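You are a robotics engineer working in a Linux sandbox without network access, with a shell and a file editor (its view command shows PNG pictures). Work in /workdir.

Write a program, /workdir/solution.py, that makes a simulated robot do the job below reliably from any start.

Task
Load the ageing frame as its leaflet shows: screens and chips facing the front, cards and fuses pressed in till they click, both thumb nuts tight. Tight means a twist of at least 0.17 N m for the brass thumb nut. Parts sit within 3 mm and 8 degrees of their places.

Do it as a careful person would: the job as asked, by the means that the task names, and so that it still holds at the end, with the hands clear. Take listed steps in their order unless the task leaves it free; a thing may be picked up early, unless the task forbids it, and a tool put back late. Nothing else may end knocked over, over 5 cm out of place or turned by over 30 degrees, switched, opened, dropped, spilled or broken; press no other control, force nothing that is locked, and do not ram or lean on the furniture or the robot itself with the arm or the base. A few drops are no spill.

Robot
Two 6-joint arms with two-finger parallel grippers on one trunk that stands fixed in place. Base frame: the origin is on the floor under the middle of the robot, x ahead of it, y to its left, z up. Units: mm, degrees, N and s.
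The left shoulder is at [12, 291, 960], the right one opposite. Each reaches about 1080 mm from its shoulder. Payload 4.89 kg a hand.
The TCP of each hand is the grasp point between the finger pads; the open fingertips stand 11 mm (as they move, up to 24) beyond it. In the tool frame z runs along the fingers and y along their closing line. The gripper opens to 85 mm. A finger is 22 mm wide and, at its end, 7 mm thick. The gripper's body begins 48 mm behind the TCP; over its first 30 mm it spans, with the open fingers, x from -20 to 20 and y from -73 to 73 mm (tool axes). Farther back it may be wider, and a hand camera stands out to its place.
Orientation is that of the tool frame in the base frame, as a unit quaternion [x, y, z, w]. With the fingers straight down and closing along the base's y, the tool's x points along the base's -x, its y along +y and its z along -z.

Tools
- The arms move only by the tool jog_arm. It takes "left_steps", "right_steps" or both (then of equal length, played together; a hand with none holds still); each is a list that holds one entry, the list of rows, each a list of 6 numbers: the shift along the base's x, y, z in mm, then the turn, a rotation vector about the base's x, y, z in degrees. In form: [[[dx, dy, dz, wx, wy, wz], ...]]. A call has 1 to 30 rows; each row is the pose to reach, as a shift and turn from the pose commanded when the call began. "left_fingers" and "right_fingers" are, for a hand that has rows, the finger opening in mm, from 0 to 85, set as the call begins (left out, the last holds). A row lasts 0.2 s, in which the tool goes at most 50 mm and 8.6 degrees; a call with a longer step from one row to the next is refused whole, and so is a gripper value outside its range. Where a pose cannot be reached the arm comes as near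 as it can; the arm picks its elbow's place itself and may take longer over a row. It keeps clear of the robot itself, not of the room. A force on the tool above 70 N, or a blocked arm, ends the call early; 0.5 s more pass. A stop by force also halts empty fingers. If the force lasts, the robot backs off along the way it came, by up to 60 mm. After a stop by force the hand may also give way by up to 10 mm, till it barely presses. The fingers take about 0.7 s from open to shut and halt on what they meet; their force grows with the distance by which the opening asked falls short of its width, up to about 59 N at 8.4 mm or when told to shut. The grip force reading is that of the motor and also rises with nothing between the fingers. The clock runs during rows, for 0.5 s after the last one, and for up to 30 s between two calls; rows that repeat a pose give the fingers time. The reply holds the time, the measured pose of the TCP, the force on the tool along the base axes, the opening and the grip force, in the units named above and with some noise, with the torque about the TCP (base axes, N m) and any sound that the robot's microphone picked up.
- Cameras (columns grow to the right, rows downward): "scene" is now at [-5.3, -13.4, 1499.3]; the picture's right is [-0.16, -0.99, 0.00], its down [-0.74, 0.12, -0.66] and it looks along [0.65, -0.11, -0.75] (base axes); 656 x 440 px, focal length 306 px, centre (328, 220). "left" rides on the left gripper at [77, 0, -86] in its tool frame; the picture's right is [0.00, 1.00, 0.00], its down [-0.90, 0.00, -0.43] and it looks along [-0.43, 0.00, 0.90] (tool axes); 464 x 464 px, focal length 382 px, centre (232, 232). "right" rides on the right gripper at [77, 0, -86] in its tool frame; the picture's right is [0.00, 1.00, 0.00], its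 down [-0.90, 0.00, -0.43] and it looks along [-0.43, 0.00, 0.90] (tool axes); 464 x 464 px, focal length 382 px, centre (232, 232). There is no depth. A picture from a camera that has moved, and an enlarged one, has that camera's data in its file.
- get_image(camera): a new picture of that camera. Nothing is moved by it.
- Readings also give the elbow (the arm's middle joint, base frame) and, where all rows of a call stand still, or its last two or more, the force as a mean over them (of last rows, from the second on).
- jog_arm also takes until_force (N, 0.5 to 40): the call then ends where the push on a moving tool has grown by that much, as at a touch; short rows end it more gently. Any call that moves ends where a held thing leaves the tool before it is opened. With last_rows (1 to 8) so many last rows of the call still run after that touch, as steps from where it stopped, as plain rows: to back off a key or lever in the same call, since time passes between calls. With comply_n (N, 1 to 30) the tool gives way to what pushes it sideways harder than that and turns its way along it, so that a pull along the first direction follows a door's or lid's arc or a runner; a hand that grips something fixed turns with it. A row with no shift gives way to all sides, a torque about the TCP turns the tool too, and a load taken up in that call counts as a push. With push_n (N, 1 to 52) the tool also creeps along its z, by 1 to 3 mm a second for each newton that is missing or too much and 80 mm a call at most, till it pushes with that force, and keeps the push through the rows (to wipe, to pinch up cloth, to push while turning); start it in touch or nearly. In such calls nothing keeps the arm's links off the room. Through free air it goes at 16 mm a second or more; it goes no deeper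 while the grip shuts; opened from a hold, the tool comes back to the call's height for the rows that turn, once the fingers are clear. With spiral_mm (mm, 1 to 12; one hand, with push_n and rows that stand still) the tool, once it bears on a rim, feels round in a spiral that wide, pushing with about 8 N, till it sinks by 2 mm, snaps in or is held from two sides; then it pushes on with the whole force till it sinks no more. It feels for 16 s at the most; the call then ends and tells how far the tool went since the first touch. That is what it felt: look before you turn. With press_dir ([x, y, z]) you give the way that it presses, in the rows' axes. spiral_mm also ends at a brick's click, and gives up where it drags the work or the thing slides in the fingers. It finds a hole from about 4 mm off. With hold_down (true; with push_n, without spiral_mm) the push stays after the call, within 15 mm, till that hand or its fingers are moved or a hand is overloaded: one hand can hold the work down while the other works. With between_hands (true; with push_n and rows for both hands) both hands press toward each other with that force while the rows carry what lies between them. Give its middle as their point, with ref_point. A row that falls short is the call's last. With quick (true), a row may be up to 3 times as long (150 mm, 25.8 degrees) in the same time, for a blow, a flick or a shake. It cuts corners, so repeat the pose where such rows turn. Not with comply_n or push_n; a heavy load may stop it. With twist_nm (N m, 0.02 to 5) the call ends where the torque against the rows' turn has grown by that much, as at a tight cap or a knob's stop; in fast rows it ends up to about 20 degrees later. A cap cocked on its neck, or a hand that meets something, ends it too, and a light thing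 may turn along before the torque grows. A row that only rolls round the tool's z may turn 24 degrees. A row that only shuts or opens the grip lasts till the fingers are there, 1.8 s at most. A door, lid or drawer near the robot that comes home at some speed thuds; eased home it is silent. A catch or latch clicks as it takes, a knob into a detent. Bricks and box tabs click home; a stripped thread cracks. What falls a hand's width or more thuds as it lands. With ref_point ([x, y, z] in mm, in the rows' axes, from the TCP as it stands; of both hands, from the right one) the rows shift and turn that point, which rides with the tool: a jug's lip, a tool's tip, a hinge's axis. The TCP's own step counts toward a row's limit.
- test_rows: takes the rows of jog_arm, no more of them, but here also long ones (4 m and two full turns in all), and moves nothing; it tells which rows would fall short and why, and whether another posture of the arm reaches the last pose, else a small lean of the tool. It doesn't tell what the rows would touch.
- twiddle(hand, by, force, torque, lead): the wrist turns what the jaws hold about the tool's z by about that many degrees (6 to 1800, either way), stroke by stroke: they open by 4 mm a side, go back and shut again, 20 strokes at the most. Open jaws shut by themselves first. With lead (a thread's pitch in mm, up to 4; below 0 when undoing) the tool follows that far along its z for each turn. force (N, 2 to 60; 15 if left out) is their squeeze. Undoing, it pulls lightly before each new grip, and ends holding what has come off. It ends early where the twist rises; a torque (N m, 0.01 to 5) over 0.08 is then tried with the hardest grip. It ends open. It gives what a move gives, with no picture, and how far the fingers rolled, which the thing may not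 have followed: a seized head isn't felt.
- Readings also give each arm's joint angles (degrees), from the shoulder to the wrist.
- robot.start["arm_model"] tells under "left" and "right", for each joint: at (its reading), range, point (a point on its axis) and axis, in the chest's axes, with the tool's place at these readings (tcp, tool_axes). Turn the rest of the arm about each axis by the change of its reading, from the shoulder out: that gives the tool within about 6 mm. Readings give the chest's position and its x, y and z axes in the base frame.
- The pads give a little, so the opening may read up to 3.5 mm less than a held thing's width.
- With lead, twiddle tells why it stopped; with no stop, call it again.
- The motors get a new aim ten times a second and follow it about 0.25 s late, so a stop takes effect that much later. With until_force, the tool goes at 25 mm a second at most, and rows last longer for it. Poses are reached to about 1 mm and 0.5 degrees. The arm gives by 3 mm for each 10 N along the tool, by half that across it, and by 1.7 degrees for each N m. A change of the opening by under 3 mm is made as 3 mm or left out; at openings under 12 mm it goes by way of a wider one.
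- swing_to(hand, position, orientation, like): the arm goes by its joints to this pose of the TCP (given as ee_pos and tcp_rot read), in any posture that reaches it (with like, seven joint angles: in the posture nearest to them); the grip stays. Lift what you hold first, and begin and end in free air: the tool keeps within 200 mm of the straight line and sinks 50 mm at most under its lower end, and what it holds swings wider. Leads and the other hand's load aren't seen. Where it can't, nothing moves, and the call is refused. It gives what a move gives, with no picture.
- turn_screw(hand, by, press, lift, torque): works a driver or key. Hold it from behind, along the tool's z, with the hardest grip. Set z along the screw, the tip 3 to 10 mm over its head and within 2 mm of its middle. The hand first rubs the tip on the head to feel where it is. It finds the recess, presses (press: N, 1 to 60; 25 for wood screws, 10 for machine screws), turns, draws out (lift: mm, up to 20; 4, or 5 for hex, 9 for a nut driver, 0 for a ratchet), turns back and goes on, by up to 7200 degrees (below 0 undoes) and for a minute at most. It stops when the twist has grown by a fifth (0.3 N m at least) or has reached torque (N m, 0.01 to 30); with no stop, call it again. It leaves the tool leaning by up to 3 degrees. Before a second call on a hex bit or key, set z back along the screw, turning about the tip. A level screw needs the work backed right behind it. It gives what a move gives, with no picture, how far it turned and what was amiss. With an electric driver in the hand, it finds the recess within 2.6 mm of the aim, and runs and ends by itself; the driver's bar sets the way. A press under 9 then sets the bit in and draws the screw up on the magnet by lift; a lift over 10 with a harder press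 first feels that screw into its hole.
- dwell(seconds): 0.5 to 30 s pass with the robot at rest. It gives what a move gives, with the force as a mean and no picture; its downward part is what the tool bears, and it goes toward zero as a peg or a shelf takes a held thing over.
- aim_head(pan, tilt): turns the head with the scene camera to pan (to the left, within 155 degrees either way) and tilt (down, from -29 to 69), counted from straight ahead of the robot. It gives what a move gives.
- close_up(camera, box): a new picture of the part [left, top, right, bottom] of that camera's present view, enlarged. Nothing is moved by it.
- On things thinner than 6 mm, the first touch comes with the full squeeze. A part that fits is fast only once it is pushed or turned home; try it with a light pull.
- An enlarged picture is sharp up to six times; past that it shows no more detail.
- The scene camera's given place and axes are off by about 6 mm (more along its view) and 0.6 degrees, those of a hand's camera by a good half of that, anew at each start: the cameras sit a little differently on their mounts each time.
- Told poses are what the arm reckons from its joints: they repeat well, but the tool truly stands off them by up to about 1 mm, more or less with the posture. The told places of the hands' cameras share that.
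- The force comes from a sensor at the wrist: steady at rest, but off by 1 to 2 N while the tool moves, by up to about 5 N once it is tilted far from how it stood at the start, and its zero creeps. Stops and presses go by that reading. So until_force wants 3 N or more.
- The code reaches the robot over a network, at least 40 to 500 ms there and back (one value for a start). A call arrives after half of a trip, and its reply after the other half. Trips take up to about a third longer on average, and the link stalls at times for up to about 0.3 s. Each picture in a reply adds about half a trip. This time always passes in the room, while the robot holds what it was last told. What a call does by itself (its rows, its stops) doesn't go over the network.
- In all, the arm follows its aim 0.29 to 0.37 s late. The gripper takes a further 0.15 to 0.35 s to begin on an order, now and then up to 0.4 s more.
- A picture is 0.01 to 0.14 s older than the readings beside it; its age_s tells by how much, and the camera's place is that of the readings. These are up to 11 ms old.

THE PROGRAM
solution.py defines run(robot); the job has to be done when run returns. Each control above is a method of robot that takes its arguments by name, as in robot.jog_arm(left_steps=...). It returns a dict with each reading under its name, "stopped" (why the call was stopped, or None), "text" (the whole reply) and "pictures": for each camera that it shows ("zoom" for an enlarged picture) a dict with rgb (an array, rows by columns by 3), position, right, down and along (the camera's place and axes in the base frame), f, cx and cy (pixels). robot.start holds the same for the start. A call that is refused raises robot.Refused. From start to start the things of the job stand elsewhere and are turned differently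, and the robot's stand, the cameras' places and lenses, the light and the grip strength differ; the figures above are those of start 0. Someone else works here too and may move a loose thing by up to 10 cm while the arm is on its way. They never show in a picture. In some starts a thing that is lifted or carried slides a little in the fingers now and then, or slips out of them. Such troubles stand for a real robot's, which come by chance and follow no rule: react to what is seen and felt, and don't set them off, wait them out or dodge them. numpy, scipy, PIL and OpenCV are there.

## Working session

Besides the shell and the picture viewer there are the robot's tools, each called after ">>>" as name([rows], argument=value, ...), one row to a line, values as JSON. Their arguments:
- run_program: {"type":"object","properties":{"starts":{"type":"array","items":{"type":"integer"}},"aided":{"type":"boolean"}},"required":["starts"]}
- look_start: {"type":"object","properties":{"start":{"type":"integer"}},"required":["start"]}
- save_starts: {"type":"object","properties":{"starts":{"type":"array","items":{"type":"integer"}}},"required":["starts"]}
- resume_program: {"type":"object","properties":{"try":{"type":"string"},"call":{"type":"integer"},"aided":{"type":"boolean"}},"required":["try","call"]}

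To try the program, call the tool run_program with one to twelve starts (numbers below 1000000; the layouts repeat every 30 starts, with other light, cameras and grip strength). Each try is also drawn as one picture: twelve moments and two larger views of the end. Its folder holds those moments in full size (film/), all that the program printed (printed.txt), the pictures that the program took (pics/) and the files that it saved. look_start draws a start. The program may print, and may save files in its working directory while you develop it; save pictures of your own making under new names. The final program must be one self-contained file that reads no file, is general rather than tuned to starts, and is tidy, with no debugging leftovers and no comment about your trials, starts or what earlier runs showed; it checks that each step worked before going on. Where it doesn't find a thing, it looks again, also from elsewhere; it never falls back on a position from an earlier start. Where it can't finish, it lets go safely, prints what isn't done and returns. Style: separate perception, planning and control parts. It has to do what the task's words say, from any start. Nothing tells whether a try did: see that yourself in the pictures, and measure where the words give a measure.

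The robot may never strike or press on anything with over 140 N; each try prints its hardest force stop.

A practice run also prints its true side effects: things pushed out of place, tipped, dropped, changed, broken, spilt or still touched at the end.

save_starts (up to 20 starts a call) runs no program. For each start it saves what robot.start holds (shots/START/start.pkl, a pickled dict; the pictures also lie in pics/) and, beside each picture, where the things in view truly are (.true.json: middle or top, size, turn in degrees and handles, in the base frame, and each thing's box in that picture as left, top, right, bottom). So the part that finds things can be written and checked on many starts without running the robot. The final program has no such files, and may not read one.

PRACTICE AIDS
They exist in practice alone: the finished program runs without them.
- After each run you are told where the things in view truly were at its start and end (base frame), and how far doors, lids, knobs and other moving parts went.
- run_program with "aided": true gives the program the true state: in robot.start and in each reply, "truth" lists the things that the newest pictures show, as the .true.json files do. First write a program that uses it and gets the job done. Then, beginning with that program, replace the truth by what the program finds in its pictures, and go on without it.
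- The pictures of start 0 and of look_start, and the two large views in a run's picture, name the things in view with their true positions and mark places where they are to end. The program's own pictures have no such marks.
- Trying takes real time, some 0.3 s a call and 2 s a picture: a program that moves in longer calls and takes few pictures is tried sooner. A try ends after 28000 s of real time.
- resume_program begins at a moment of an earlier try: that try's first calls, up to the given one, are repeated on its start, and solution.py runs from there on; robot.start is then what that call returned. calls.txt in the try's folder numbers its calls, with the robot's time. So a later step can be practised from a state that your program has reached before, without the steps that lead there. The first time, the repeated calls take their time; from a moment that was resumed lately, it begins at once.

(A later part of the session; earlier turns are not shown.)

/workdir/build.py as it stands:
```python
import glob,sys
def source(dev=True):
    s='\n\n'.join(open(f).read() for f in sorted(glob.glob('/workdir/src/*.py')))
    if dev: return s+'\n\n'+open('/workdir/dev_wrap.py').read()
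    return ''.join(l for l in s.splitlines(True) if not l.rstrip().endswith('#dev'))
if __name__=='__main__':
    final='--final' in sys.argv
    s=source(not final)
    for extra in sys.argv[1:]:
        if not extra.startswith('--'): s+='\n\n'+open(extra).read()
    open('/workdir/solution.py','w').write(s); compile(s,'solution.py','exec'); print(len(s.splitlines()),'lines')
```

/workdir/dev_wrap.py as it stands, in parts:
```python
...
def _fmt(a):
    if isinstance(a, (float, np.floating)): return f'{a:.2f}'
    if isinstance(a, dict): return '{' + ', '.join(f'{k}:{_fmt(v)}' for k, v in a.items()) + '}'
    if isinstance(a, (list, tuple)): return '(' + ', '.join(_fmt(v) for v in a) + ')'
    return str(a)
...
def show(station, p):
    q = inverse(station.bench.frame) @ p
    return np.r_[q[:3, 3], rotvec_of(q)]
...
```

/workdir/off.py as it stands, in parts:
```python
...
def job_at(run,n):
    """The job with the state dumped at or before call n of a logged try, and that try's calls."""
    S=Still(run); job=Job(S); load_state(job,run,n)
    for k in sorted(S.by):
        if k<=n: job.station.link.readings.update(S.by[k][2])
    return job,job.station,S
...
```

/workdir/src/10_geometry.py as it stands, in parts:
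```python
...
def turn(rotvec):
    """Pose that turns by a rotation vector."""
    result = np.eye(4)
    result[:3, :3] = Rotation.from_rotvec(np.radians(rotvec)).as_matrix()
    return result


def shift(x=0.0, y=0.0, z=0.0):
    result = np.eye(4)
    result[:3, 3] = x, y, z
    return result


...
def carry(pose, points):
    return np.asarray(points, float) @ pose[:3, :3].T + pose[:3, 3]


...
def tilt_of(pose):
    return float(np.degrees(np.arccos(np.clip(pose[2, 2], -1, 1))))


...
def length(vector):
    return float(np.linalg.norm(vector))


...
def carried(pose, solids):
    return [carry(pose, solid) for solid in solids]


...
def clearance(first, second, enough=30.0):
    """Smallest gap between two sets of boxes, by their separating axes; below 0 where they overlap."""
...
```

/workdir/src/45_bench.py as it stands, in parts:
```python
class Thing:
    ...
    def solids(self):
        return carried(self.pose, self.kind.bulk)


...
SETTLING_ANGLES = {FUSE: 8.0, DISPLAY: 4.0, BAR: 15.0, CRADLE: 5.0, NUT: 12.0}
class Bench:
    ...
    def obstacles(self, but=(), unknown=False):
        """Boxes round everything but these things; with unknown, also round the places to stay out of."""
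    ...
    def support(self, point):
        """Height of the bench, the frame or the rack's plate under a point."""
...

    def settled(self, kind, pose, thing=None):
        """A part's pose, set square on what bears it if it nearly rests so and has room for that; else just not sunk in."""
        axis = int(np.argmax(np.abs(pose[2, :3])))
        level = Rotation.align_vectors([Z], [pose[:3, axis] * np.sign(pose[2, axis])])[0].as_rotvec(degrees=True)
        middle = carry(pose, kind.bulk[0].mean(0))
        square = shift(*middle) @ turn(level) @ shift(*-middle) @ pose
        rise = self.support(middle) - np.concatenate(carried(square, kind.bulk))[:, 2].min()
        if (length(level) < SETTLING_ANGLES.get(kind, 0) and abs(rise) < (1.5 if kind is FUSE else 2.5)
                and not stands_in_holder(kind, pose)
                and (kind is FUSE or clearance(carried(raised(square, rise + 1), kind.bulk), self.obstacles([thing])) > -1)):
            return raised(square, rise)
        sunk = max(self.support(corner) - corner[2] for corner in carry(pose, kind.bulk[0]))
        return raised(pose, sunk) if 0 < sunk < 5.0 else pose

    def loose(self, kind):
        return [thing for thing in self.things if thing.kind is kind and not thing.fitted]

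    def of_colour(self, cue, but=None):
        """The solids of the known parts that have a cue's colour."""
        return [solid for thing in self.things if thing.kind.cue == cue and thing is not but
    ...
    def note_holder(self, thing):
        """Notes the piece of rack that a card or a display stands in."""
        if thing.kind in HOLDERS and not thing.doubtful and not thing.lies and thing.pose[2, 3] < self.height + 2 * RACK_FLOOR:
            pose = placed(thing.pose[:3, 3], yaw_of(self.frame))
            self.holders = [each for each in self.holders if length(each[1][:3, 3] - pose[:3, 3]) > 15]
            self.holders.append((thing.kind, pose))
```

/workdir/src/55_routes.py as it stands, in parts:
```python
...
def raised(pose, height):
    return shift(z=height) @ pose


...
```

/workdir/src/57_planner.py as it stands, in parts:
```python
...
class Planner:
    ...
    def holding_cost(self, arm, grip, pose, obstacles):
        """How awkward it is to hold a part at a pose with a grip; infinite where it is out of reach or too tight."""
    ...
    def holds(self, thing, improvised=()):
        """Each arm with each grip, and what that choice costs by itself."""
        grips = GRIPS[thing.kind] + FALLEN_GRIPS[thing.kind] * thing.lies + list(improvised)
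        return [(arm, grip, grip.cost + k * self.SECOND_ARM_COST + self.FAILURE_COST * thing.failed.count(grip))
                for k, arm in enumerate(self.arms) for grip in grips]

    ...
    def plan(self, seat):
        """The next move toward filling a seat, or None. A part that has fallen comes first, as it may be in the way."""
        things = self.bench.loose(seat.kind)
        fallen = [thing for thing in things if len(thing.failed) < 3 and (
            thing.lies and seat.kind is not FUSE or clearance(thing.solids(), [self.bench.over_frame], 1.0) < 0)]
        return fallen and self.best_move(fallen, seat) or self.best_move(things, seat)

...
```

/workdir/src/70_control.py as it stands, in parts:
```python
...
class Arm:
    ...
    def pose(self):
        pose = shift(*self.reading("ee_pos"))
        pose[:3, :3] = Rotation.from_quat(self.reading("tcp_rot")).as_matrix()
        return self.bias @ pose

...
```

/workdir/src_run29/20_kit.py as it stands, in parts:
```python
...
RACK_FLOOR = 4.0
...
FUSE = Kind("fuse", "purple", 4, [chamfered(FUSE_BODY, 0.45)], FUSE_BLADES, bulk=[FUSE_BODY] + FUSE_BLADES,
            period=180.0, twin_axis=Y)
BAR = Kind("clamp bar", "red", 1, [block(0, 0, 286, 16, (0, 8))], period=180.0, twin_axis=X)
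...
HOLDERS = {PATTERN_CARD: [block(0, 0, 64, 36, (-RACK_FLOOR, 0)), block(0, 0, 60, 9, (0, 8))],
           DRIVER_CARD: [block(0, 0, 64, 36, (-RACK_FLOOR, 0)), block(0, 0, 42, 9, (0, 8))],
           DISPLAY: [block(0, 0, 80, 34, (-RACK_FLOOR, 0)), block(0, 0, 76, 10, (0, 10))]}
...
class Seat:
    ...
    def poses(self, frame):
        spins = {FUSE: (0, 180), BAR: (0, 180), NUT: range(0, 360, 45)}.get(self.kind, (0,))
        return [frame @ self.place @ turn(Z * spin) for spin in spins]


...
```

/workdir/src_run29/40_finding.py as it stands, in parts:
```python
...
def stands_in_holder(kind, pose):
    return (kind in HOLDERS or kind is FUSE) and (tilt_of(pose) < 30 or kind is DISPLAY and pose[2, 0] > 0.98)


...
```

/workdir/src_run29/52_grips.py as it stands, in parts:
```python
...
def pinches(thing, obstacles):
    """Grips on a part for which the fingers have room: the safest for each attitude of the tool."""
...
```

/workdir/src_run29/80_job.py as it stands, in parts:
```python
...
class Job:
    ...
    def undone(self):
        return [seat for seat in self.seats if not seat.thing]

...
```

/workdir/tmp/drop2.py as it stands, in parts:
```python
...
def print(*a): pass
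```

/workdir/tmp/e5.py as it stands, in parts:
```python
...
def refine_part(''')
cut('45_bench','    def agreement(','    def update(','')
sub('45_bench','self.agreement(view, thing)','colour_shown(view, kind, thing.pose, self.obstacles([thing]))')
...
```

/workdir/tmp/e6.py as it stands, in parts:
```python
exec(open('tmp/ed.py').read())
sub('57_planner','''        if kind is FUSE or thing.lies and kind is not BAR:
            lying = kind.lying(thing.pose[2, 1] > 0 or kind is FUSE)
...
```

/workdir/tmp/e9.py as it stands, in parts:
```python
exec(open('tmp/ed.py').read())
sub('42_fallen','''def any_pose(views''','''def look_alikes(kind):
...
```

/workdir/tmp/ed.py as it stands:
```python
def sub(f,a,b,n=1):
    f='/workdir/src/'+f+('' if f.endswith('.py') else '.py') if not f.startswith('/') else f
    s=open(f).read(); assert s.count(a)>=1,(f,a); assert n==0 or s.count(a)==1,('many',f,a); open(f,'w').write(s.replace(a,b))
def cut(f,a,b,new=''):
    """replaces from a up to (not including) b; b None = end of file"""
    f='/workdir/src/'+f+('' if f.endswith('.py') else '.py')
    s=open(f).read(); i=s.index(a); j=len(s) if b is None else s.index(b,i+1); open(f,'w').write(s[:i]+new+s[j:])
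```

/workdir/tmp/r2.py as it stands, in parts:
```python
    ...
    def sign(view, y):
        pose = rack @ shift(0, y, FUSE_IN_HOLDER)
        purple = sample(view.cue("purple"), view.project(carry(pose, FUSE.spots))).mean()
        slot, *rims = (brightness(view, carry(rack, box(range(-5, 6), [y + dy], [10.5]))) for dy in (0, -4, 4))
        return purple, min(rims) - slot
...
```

```bash
cd /workdir && grep -n "def resting_pose" -A32 src/40_finding.py; grep -n "def stands_in_holder" -A8 src/*.py; grep -n "RACK_FLOOR =\|RACK_FLOOR," src/20_kit.py; cat tmp/t44.py; grep -n "class Seat" -A45 src/20_kit.py
```

```text
250:def resting_pose(views, kind, rough, hiding):
251-    """Exact pose of a part that rests somewhere. Two views also give its slant."""
252-    upright = tilt_of(rough) < 45
253-    spread = (5, 5, 0.2, 0.2, 0.2, 6) if upright else (5, 5, 0.5, 3, 3, 8)
254-    if kind in HOLDERS and upright:
255-        spread = (5, 5, 0.2, 2.5, 0.5, 1.5)
256-    if len(views) > 1:
257-        spread = (5, 5, 3, 10, 10, 8)
258-    elif kind is CRADLE or kind is FUSE and not upright:
259-        return told_from_twin(views, kind, rough, spread, hiding)
260-    return refine_part(views, kind, rough, placed(carry(rough, kind.middle), yaw_of(rough)), spread, hiding)
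261-
262-
263-def held_pose(views, kind, tool, held, width, hiding):
264-    """Pose of a part between the pads: about where it was taken, unless it shows to have slid in their plane.
265-
266-    views are the hand's picture and the scene's. Each camera's place is corrected a little along with it.
267-    """
268-    pivot, pose = tool @ shift(z=tip_reach(width) - 5), tool @ held
269-    places = [view.pose for view in views]
270-
271-    def camera(values, view):
272-        k = views.index(view)
273-        return places[k] @ shift(*values[6 + 2 * k:8 + 2 * k])
274-
275-    def fitted(spread, reaches, start=(0, 0, 0)):
276-        return refine_part(views, kind, pose, pivot, np.r_[spread, 0.4, 0.1, 0.45, 0.45], hiding, reaches, camera=camera,
277-                           per_edge=12, start=np.r_[start[0], 0, start[1], 0, start[2], np.zeros(5)])
278-
279-    best = taken = fitted((0.3, 0.05, 0.3, 1.0, 0.6, 0.4), (1.5, 1, 1))
280-    slid = max((fitted((1.5, 0.05, 3.5, 1.0, 4.0, 0.4), (3, 2, 1, 1), start)
281-                for start in itertools.product((0, 3, -3), (0, 4, 8, -3), (0, 8, -8))), key=lambda fit: fit.merit)
282-    log('  as taken', taken.values, taken.support, taken.count, taken.merit)  #dev
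src/40_finding.py:110:def stands_in_holder(kind, pose):
src/40_finding.py-111-    return (kind in HOLDERS or kind is FUSE) and (tilt_of(pose) < 30 or kind is DISPLAY and pose[2, 0] > 0.98)
src/40_finding.py-112-
src/40_finding.py-113-
src/40_finding.py-114-def match_part(view, kind, evidence, anchor, stances, bench):
src/40_finding.py-115-    """Best place for a part round a pixel. evidence is 1 on its colour, -1 off it and 0 where hidden."""
src/40_finding.py-116-    best_score, best_pose = -1.0, None
src/40_finding.py-117-    for stance in stances:
src/40_finding.py-118-        rise = carry(stance, kind.middle)[2]
19:RACK_FLOOR = 4.0
32:FUSE_RACK_SCREWS = [cylinder(0, y, 3.6, (RACK_FLOOR, RACK_FLOOR + 1), 10) for y in (-64, 64)]
108:HOLDERS = {PATTERN_CARD: [block(0, 0, 64, 36, (-RACK_FLOOR, 0)), block(0, 0, 60, 9, (0, 8))],
109:           DRIVER_CARD: [block(0, 0, 64, 36, (-RACK_FLOOR, 0)), block(0, 0, 42, 9, (0, 8))],
110:           DISPLAY: [block(0, 0, 80, 34, (-RACK_FLOOR, 0)), block(0, 0, 76, 10, (0, 10))]}
exec(open('off.py').read())
import time
def look(run,n,kind):
    job,st,S=job_at(run,n); b=st.bench; P=st.planner
    seat=[s for s in job.undone() if s.kind is kind][0]
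    for th in b.loose(kind):
        if not (th.lies or kind is BAR or clearance(th.solids(),[b.over_frame],1)<0): continue
        ob=b.obstacles([th],unknown=True); t=time.time(); imp=pinches(th,ob)
        ok=[(a.side,_fmt(g.label),round(c+h,1)) for a,g,c in P.holds(th,imp) for h in [P.holding_cost(a,g,th.pose,ob)] if h<np.inf]
        print(run,show(st,th.pose),'clear',clearance(th.solids(),ob),'pinches',len(imp),'holds',len(ok),sorted(ok,key=lambda x:x[2])[:4],'spots',[b.local(s[:3,3]).round() for s in P.open_spots(th)])
        m=P.best_move([th],seat); print('  ->',m and (m.seat and 'seat',show(st,m.target),_fmt(m.grip.label),m.cost,m.makeshift),round(time.time()-t))
if __name__=='__main__':
    for a in sys.argv[1:]:
        run,n,k=a.split(','); look(run,int(n),globals()[k])
114:class Seat:
115-    """A part's place in the frame. entry is how far above it the part first meets its socket or pin."""
116-
117-    def __init__(self, name, kind, place, entry):
118-        self.name, self.kind, self.place, self.entry = name, kind, shift(*place), entry
119-        self.clicks = kind is FUSE or kind in CARDS
120-        self.thing, self.moves, self.mishaps = None, 0, 0
121-
122-    def poses(self, frame):
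123-        spins = {FUSE: (0, 180), BAR: (0, 180), NUT: range(0, 360, 45)}.get(self.kind, (0,))
124-        return [frame @ self.place @ turn(Z * spin) for spin in spins]
125-
126-
127-def leaflet_steps():
128-    """The seats, in the leaflet's order."""
129-    channels = list(enumerate(CHANNEL_COLUMNS, 1))
130-    places = list(enumerate(CRADLE_PLACES, 1))
131-    return ([Seat("pattern card", PATTERN_CARD, (PATTERN_COLUMN, CARD_ROW, 0), SOCKET_HEIGHT)]
132-            + [Seat(f"driver card {k}", DRIVER_CARD, (x, CARD_ROW, 0), SOCKET_HEIGHT) for k, x in channels]
133-            + [Seat(f"fuse {k}", FUSE, (x, FUSE_ROW, 0.4), SOCKET_HEIGHT - 0.4) for k, x in channels]
134-            + [Seat("clamp bar", BAR, (0, CARD_ROW, 44.5), 16.0)]
135-            + [Seat(f"thumb nut {k}", NUT, (x, CARD_ROW, 53.0), 10.0) for k, x in enumerate(STUD_COLUMNS, 1)]
136-            + [Seat(f"cradle {k}", CRADLE, (x, y, 0), PEG_HEIGHT) for k, (x, y) in places]
137-            + [Seat(f"display {k}", DISPLAY, (x + CRADLE_SLOT_X, y, CRADLE_SLOT_FLOOR), CRADLE_TOP - CRADLE_SLOT_FLOOR)
138-               for k, (x, y) in places])
139-
140-
141-FINGERS_DOWN = turn(Y * 180.0)
142-CAMERA_ON_TOOL = shift(77.0, 0, -86.0) @ turn(Y * -25.5) @ turn(Z * 90.0)
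143-WIDE_OPEN = 85.0
144-
145-
146-def tip_reach(opening):
147-    """How far the fingertips stand beyond the TCP."""
148-    return float(np.interp(opening, (0, 20, 30, 40, 50, 60, 72, 85), (24, 24, 23.4, 22.5, 21.1, 19, 15.7, 11)))
149-
150-
151-def finger_solids(opening):
152-    tip, inner = tip_reach(opening), opening / 2
153-    return [box((-half, half), (side * (inner + near), side * (inner + far)), (tip - back, tip - front))
154-            for side in (-1, 1)
155-            for half, near, far, front, back in ((11, 0, 7.5, 0, 38), (7.5, 7, 14, 5, 40), (14, 0, 31, 38, 56))]
156-
157-
158-def hand_solids(opening):
159-    """Boxes round the fingers, their links, the gripper's body, its camera and the wrist, in the tool's frame."""
```

```bash
cd /workdir && python3 - <<'E'
exec(open('tmp/ed.py').read())
sub('45_bench','''        if thing.kind in HOLDERS and not thing.doubtful and not thing.lies and thing.pose[2, 3] < self.height + 2 * RACK_FLOOR:
''','''        on_rack_floor = abs(thing.pose[2, 3] - self.height - RACK_FLOOR) < 2.0
        if thing.kind in HOLDERS and on_rack_floor and not thing.doubtful and not thing.lies:
''')
sub('57_planner','''        things = self.bench.loose(seat.kind)
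        fallen =''','''        things, space = self.bench.loose(seat.kind), carried(seat.poses(self.bench.frame)[0], seat.kind.bulk)
        things = [thing for thing in things if clearance(thing.solids(), space, 1.0) < 0] or things
        fallen =''')
E
cat > tmp/t45.py <<'E'
exec(open('tmp/t44.py').read().split("if __name__")[0])
def look2(run,n,kind):
    job,st,S=job_at(run,n); b=st.bench; P=st.planner
    seat=[s for s in job.undone() if s.kind is kind][0]
    for th in b.loose(kind):
        if not (th.lies or kind is BAR or clearance(th.solids(),[b.over_frame],1)<0): continue
        p0=th.pose
        for rise in (0,1,2):
            th.pose=raised(p0,rise)
            ob=b.obstacles([th],unknown=True); imp=pinches(th,ob)
            ok=[(a.side,_fmt(g.label),round(c+h,1)) for a,g,c in P.holds(th,imp) for h in [P.holding_cost(a,g,th.pose,ob)] if h<np.inf]
            print(run,rise,show(st,th.pose),'clear',round(clearance(th.solids(),ob),1),'pinches',len(imp),'holds',len(ok),sorted(ok,key=lambda x:x[2])[:2])
for a in sys.argv[1:]:
    run,n,k=a.split(','); look2(run,int(n),globals()[k])
E
python3 build.py && timeout 500 python3 tmp/t45.py 30:95,727,DISPLAY 30:93,597,BAR 30:92,984,BAR 2>&1 | cut -c1-400
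```

```text
2593 lines
30:95 0 [-57.26 -22.82  15.91 -83.93  -0.2    2.22] clear -1.6 pinches 0 holds 0 []
30:95 1 [-57.26 -22.82  16.91 -83.93  -0.2    2.22] clear -0.6 pinches 0 holds 8 [('right', '((0.00, 0.75, 46.00), 90, -75, 3, touch, )', np.float64(5.8)), ('right', '((0.00, 0.75, 46.00), -90, 75, 3, touch, )', np.float64(6.6))]
30:95 2 [-57.26 -22.82  17.91 -83.93  -0.2    2.22] clear 0.4 pinches 0 holds 16 [('right', '((4.00, 0.75, 24.25), 90, -90, 3.50, touch, sideways)', np.float64(3.6)), ('right', '((4.00, 0.75, 24.25), -90, 90, 3.50, touch, sideways)', np.float64(3.9))]
30:93 0 [-12.53 107.38 -27.29  -4.    -0.13   1.9 ] clear -8.2 pinches 0 holds 0 []
30:93 1 [-12.53 107.38 -26.29  -4.    -0.13   1.9 ] clear -7.3 pinches 0 holds 0 []
30:93 2 [-12.53 107.38 -25.29  -4.    -0.13   1.9 ] clear -6.3 pinches 0 holds 0 []
30:92 0 [-7.46 81.41 -2.5  -4.12 -0.01 -0.14] clear -3.1 pinches 0 holds 0 []
30:92 1 [-7.46 81.41 -1.5  -4.12 -0.01 -0.14] clear -2.1 pinches 0 holds 0 []
30:92 2 [-7.46 81.41 -0.5  -4.12 -0.01 -0.14] clear -1.1 pinches 0 holds 0 []
```

```bash
cd /workdir && python3 - <<'E'
exec(open('tmp/ed.py').read())
cut('45_bench','    def settled(self, kind, pose, thing=None):','    def loose(self','''    def settled(self, kind, pose, thing=None):
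        """A part's pose, set square on what bears it if it nearly rests so and has room for that; else just not sunk in."""
        def has_room(candidate, least):
            return clearance(carried(candidate, kind.bulk), self.obstacles([thing])) > least

        axis = int(np.argmax(np.abs(pose[2, :3])))
        level = Rotation.align_vectors([Z], [pose[:3, axis] * np.sign(pose[2, axis])])[0].as_rotvec(degrees=True)
        middle = carry(pose, kind.bulk[0].mean(0))
        square = shift(*middle) @ turn(level) @ shift(*-middle) @ pose
        rise = self.support(middle) - np.concatenate(carried(square, kind.bulk))[:, 2].min()
        if (length(level) < SETTLING_ANGLES.get(kind, 0) and abs(rise) < (1.5 if kind is FUSE else 2.5)
                and not stands_in_holder(kind, pose) and (kind is FUSE or has_room(raised(square, rise + 1), -1))):
            return raised(square, rise)
        sunk = max(self.support(corner) - corner[2] for corner in carry(pose, kind.bulk[0]))
        pose = raised(pose, sunk) if 0 < sunk < 5.0 else pose
        lifted = [raised(pose, rise) for rise in np.arange(0, 2.6, 0.5) if kind is not FUSE and tilt_of(pose) > 30]
        return next((candidate for candidate in lifted if has_room(candidate, -0.5)), pose)

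''')
E
python3 build.py && cat > tmp/t46.py <<'E'
exec(open('tmp/t44.py').read().split("if __name__")[0])
for a in sys.argv[1:]:
    run,n,k=a.split(','); kind=globals()[k]
    job,st,S=job_at(run,int(n)); b=st.bench; P=st.planner
    b.holders=[h for h in b.holders if abs(h[1][2,3]-b.height-RACK_FLOOR)<2]
    seat=[s for s in job.undone() if s.kind is kind][0]
    for th in b.loose(kind):
        th.pose=b.settled(kind,th.pose,th); print(show(st,th.pose), round(clearance(th.solids(),b.obstacles([th])),1))
    m=P.plan(seat); print(run,seat.name,'->',m and (m.seat and 'seat',show(st,m.thing.pose),show(st,m.target),_fmt(m.grip.label),m.cost,m.makeshift))
E
timeout 500 python3 tmp/t46.py 30:95,727,DISPLAY 30:93,597,BAR 30:92,984,BAR 2>&1 | cut -c1-400
```

```text
2597 lines
[-239.27  -35.24  -23.93    1.28    0.01   -0.11] -6.2
[-240.33 -137.17  -23.7    -3.02   -0.33    0.11] -5.3
[-57.26 -22.82  17.41 -83.93  -0.2    2.22] -0.1
30:95 display 1 -> (None, array([-57.26, -22.82,  17.41, -83.93,  -0.2 ,   2.22]), array([  85.95, -180.47,  -25.66,  -83.93,   -0.2 ,    2.22]), '((-8.00, 0.75, 24.25), 90, -60, 3.50, touch, sideways)', np.float64(4.753364718816906), True)
[-12.55 107.65 -28.     0.    -0.     1.9 ] 0.0
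30:93 clamp bar -> None
[-7.46 81.41  0.54 -4.12 -0.01 -0.14] -0.1
30:92 clamp bar -> None
```

```bash
cd /workdir && rm -rf src_run31 && cp -r src src_run31 && python3 build.py
```

```text
2597 lines
```

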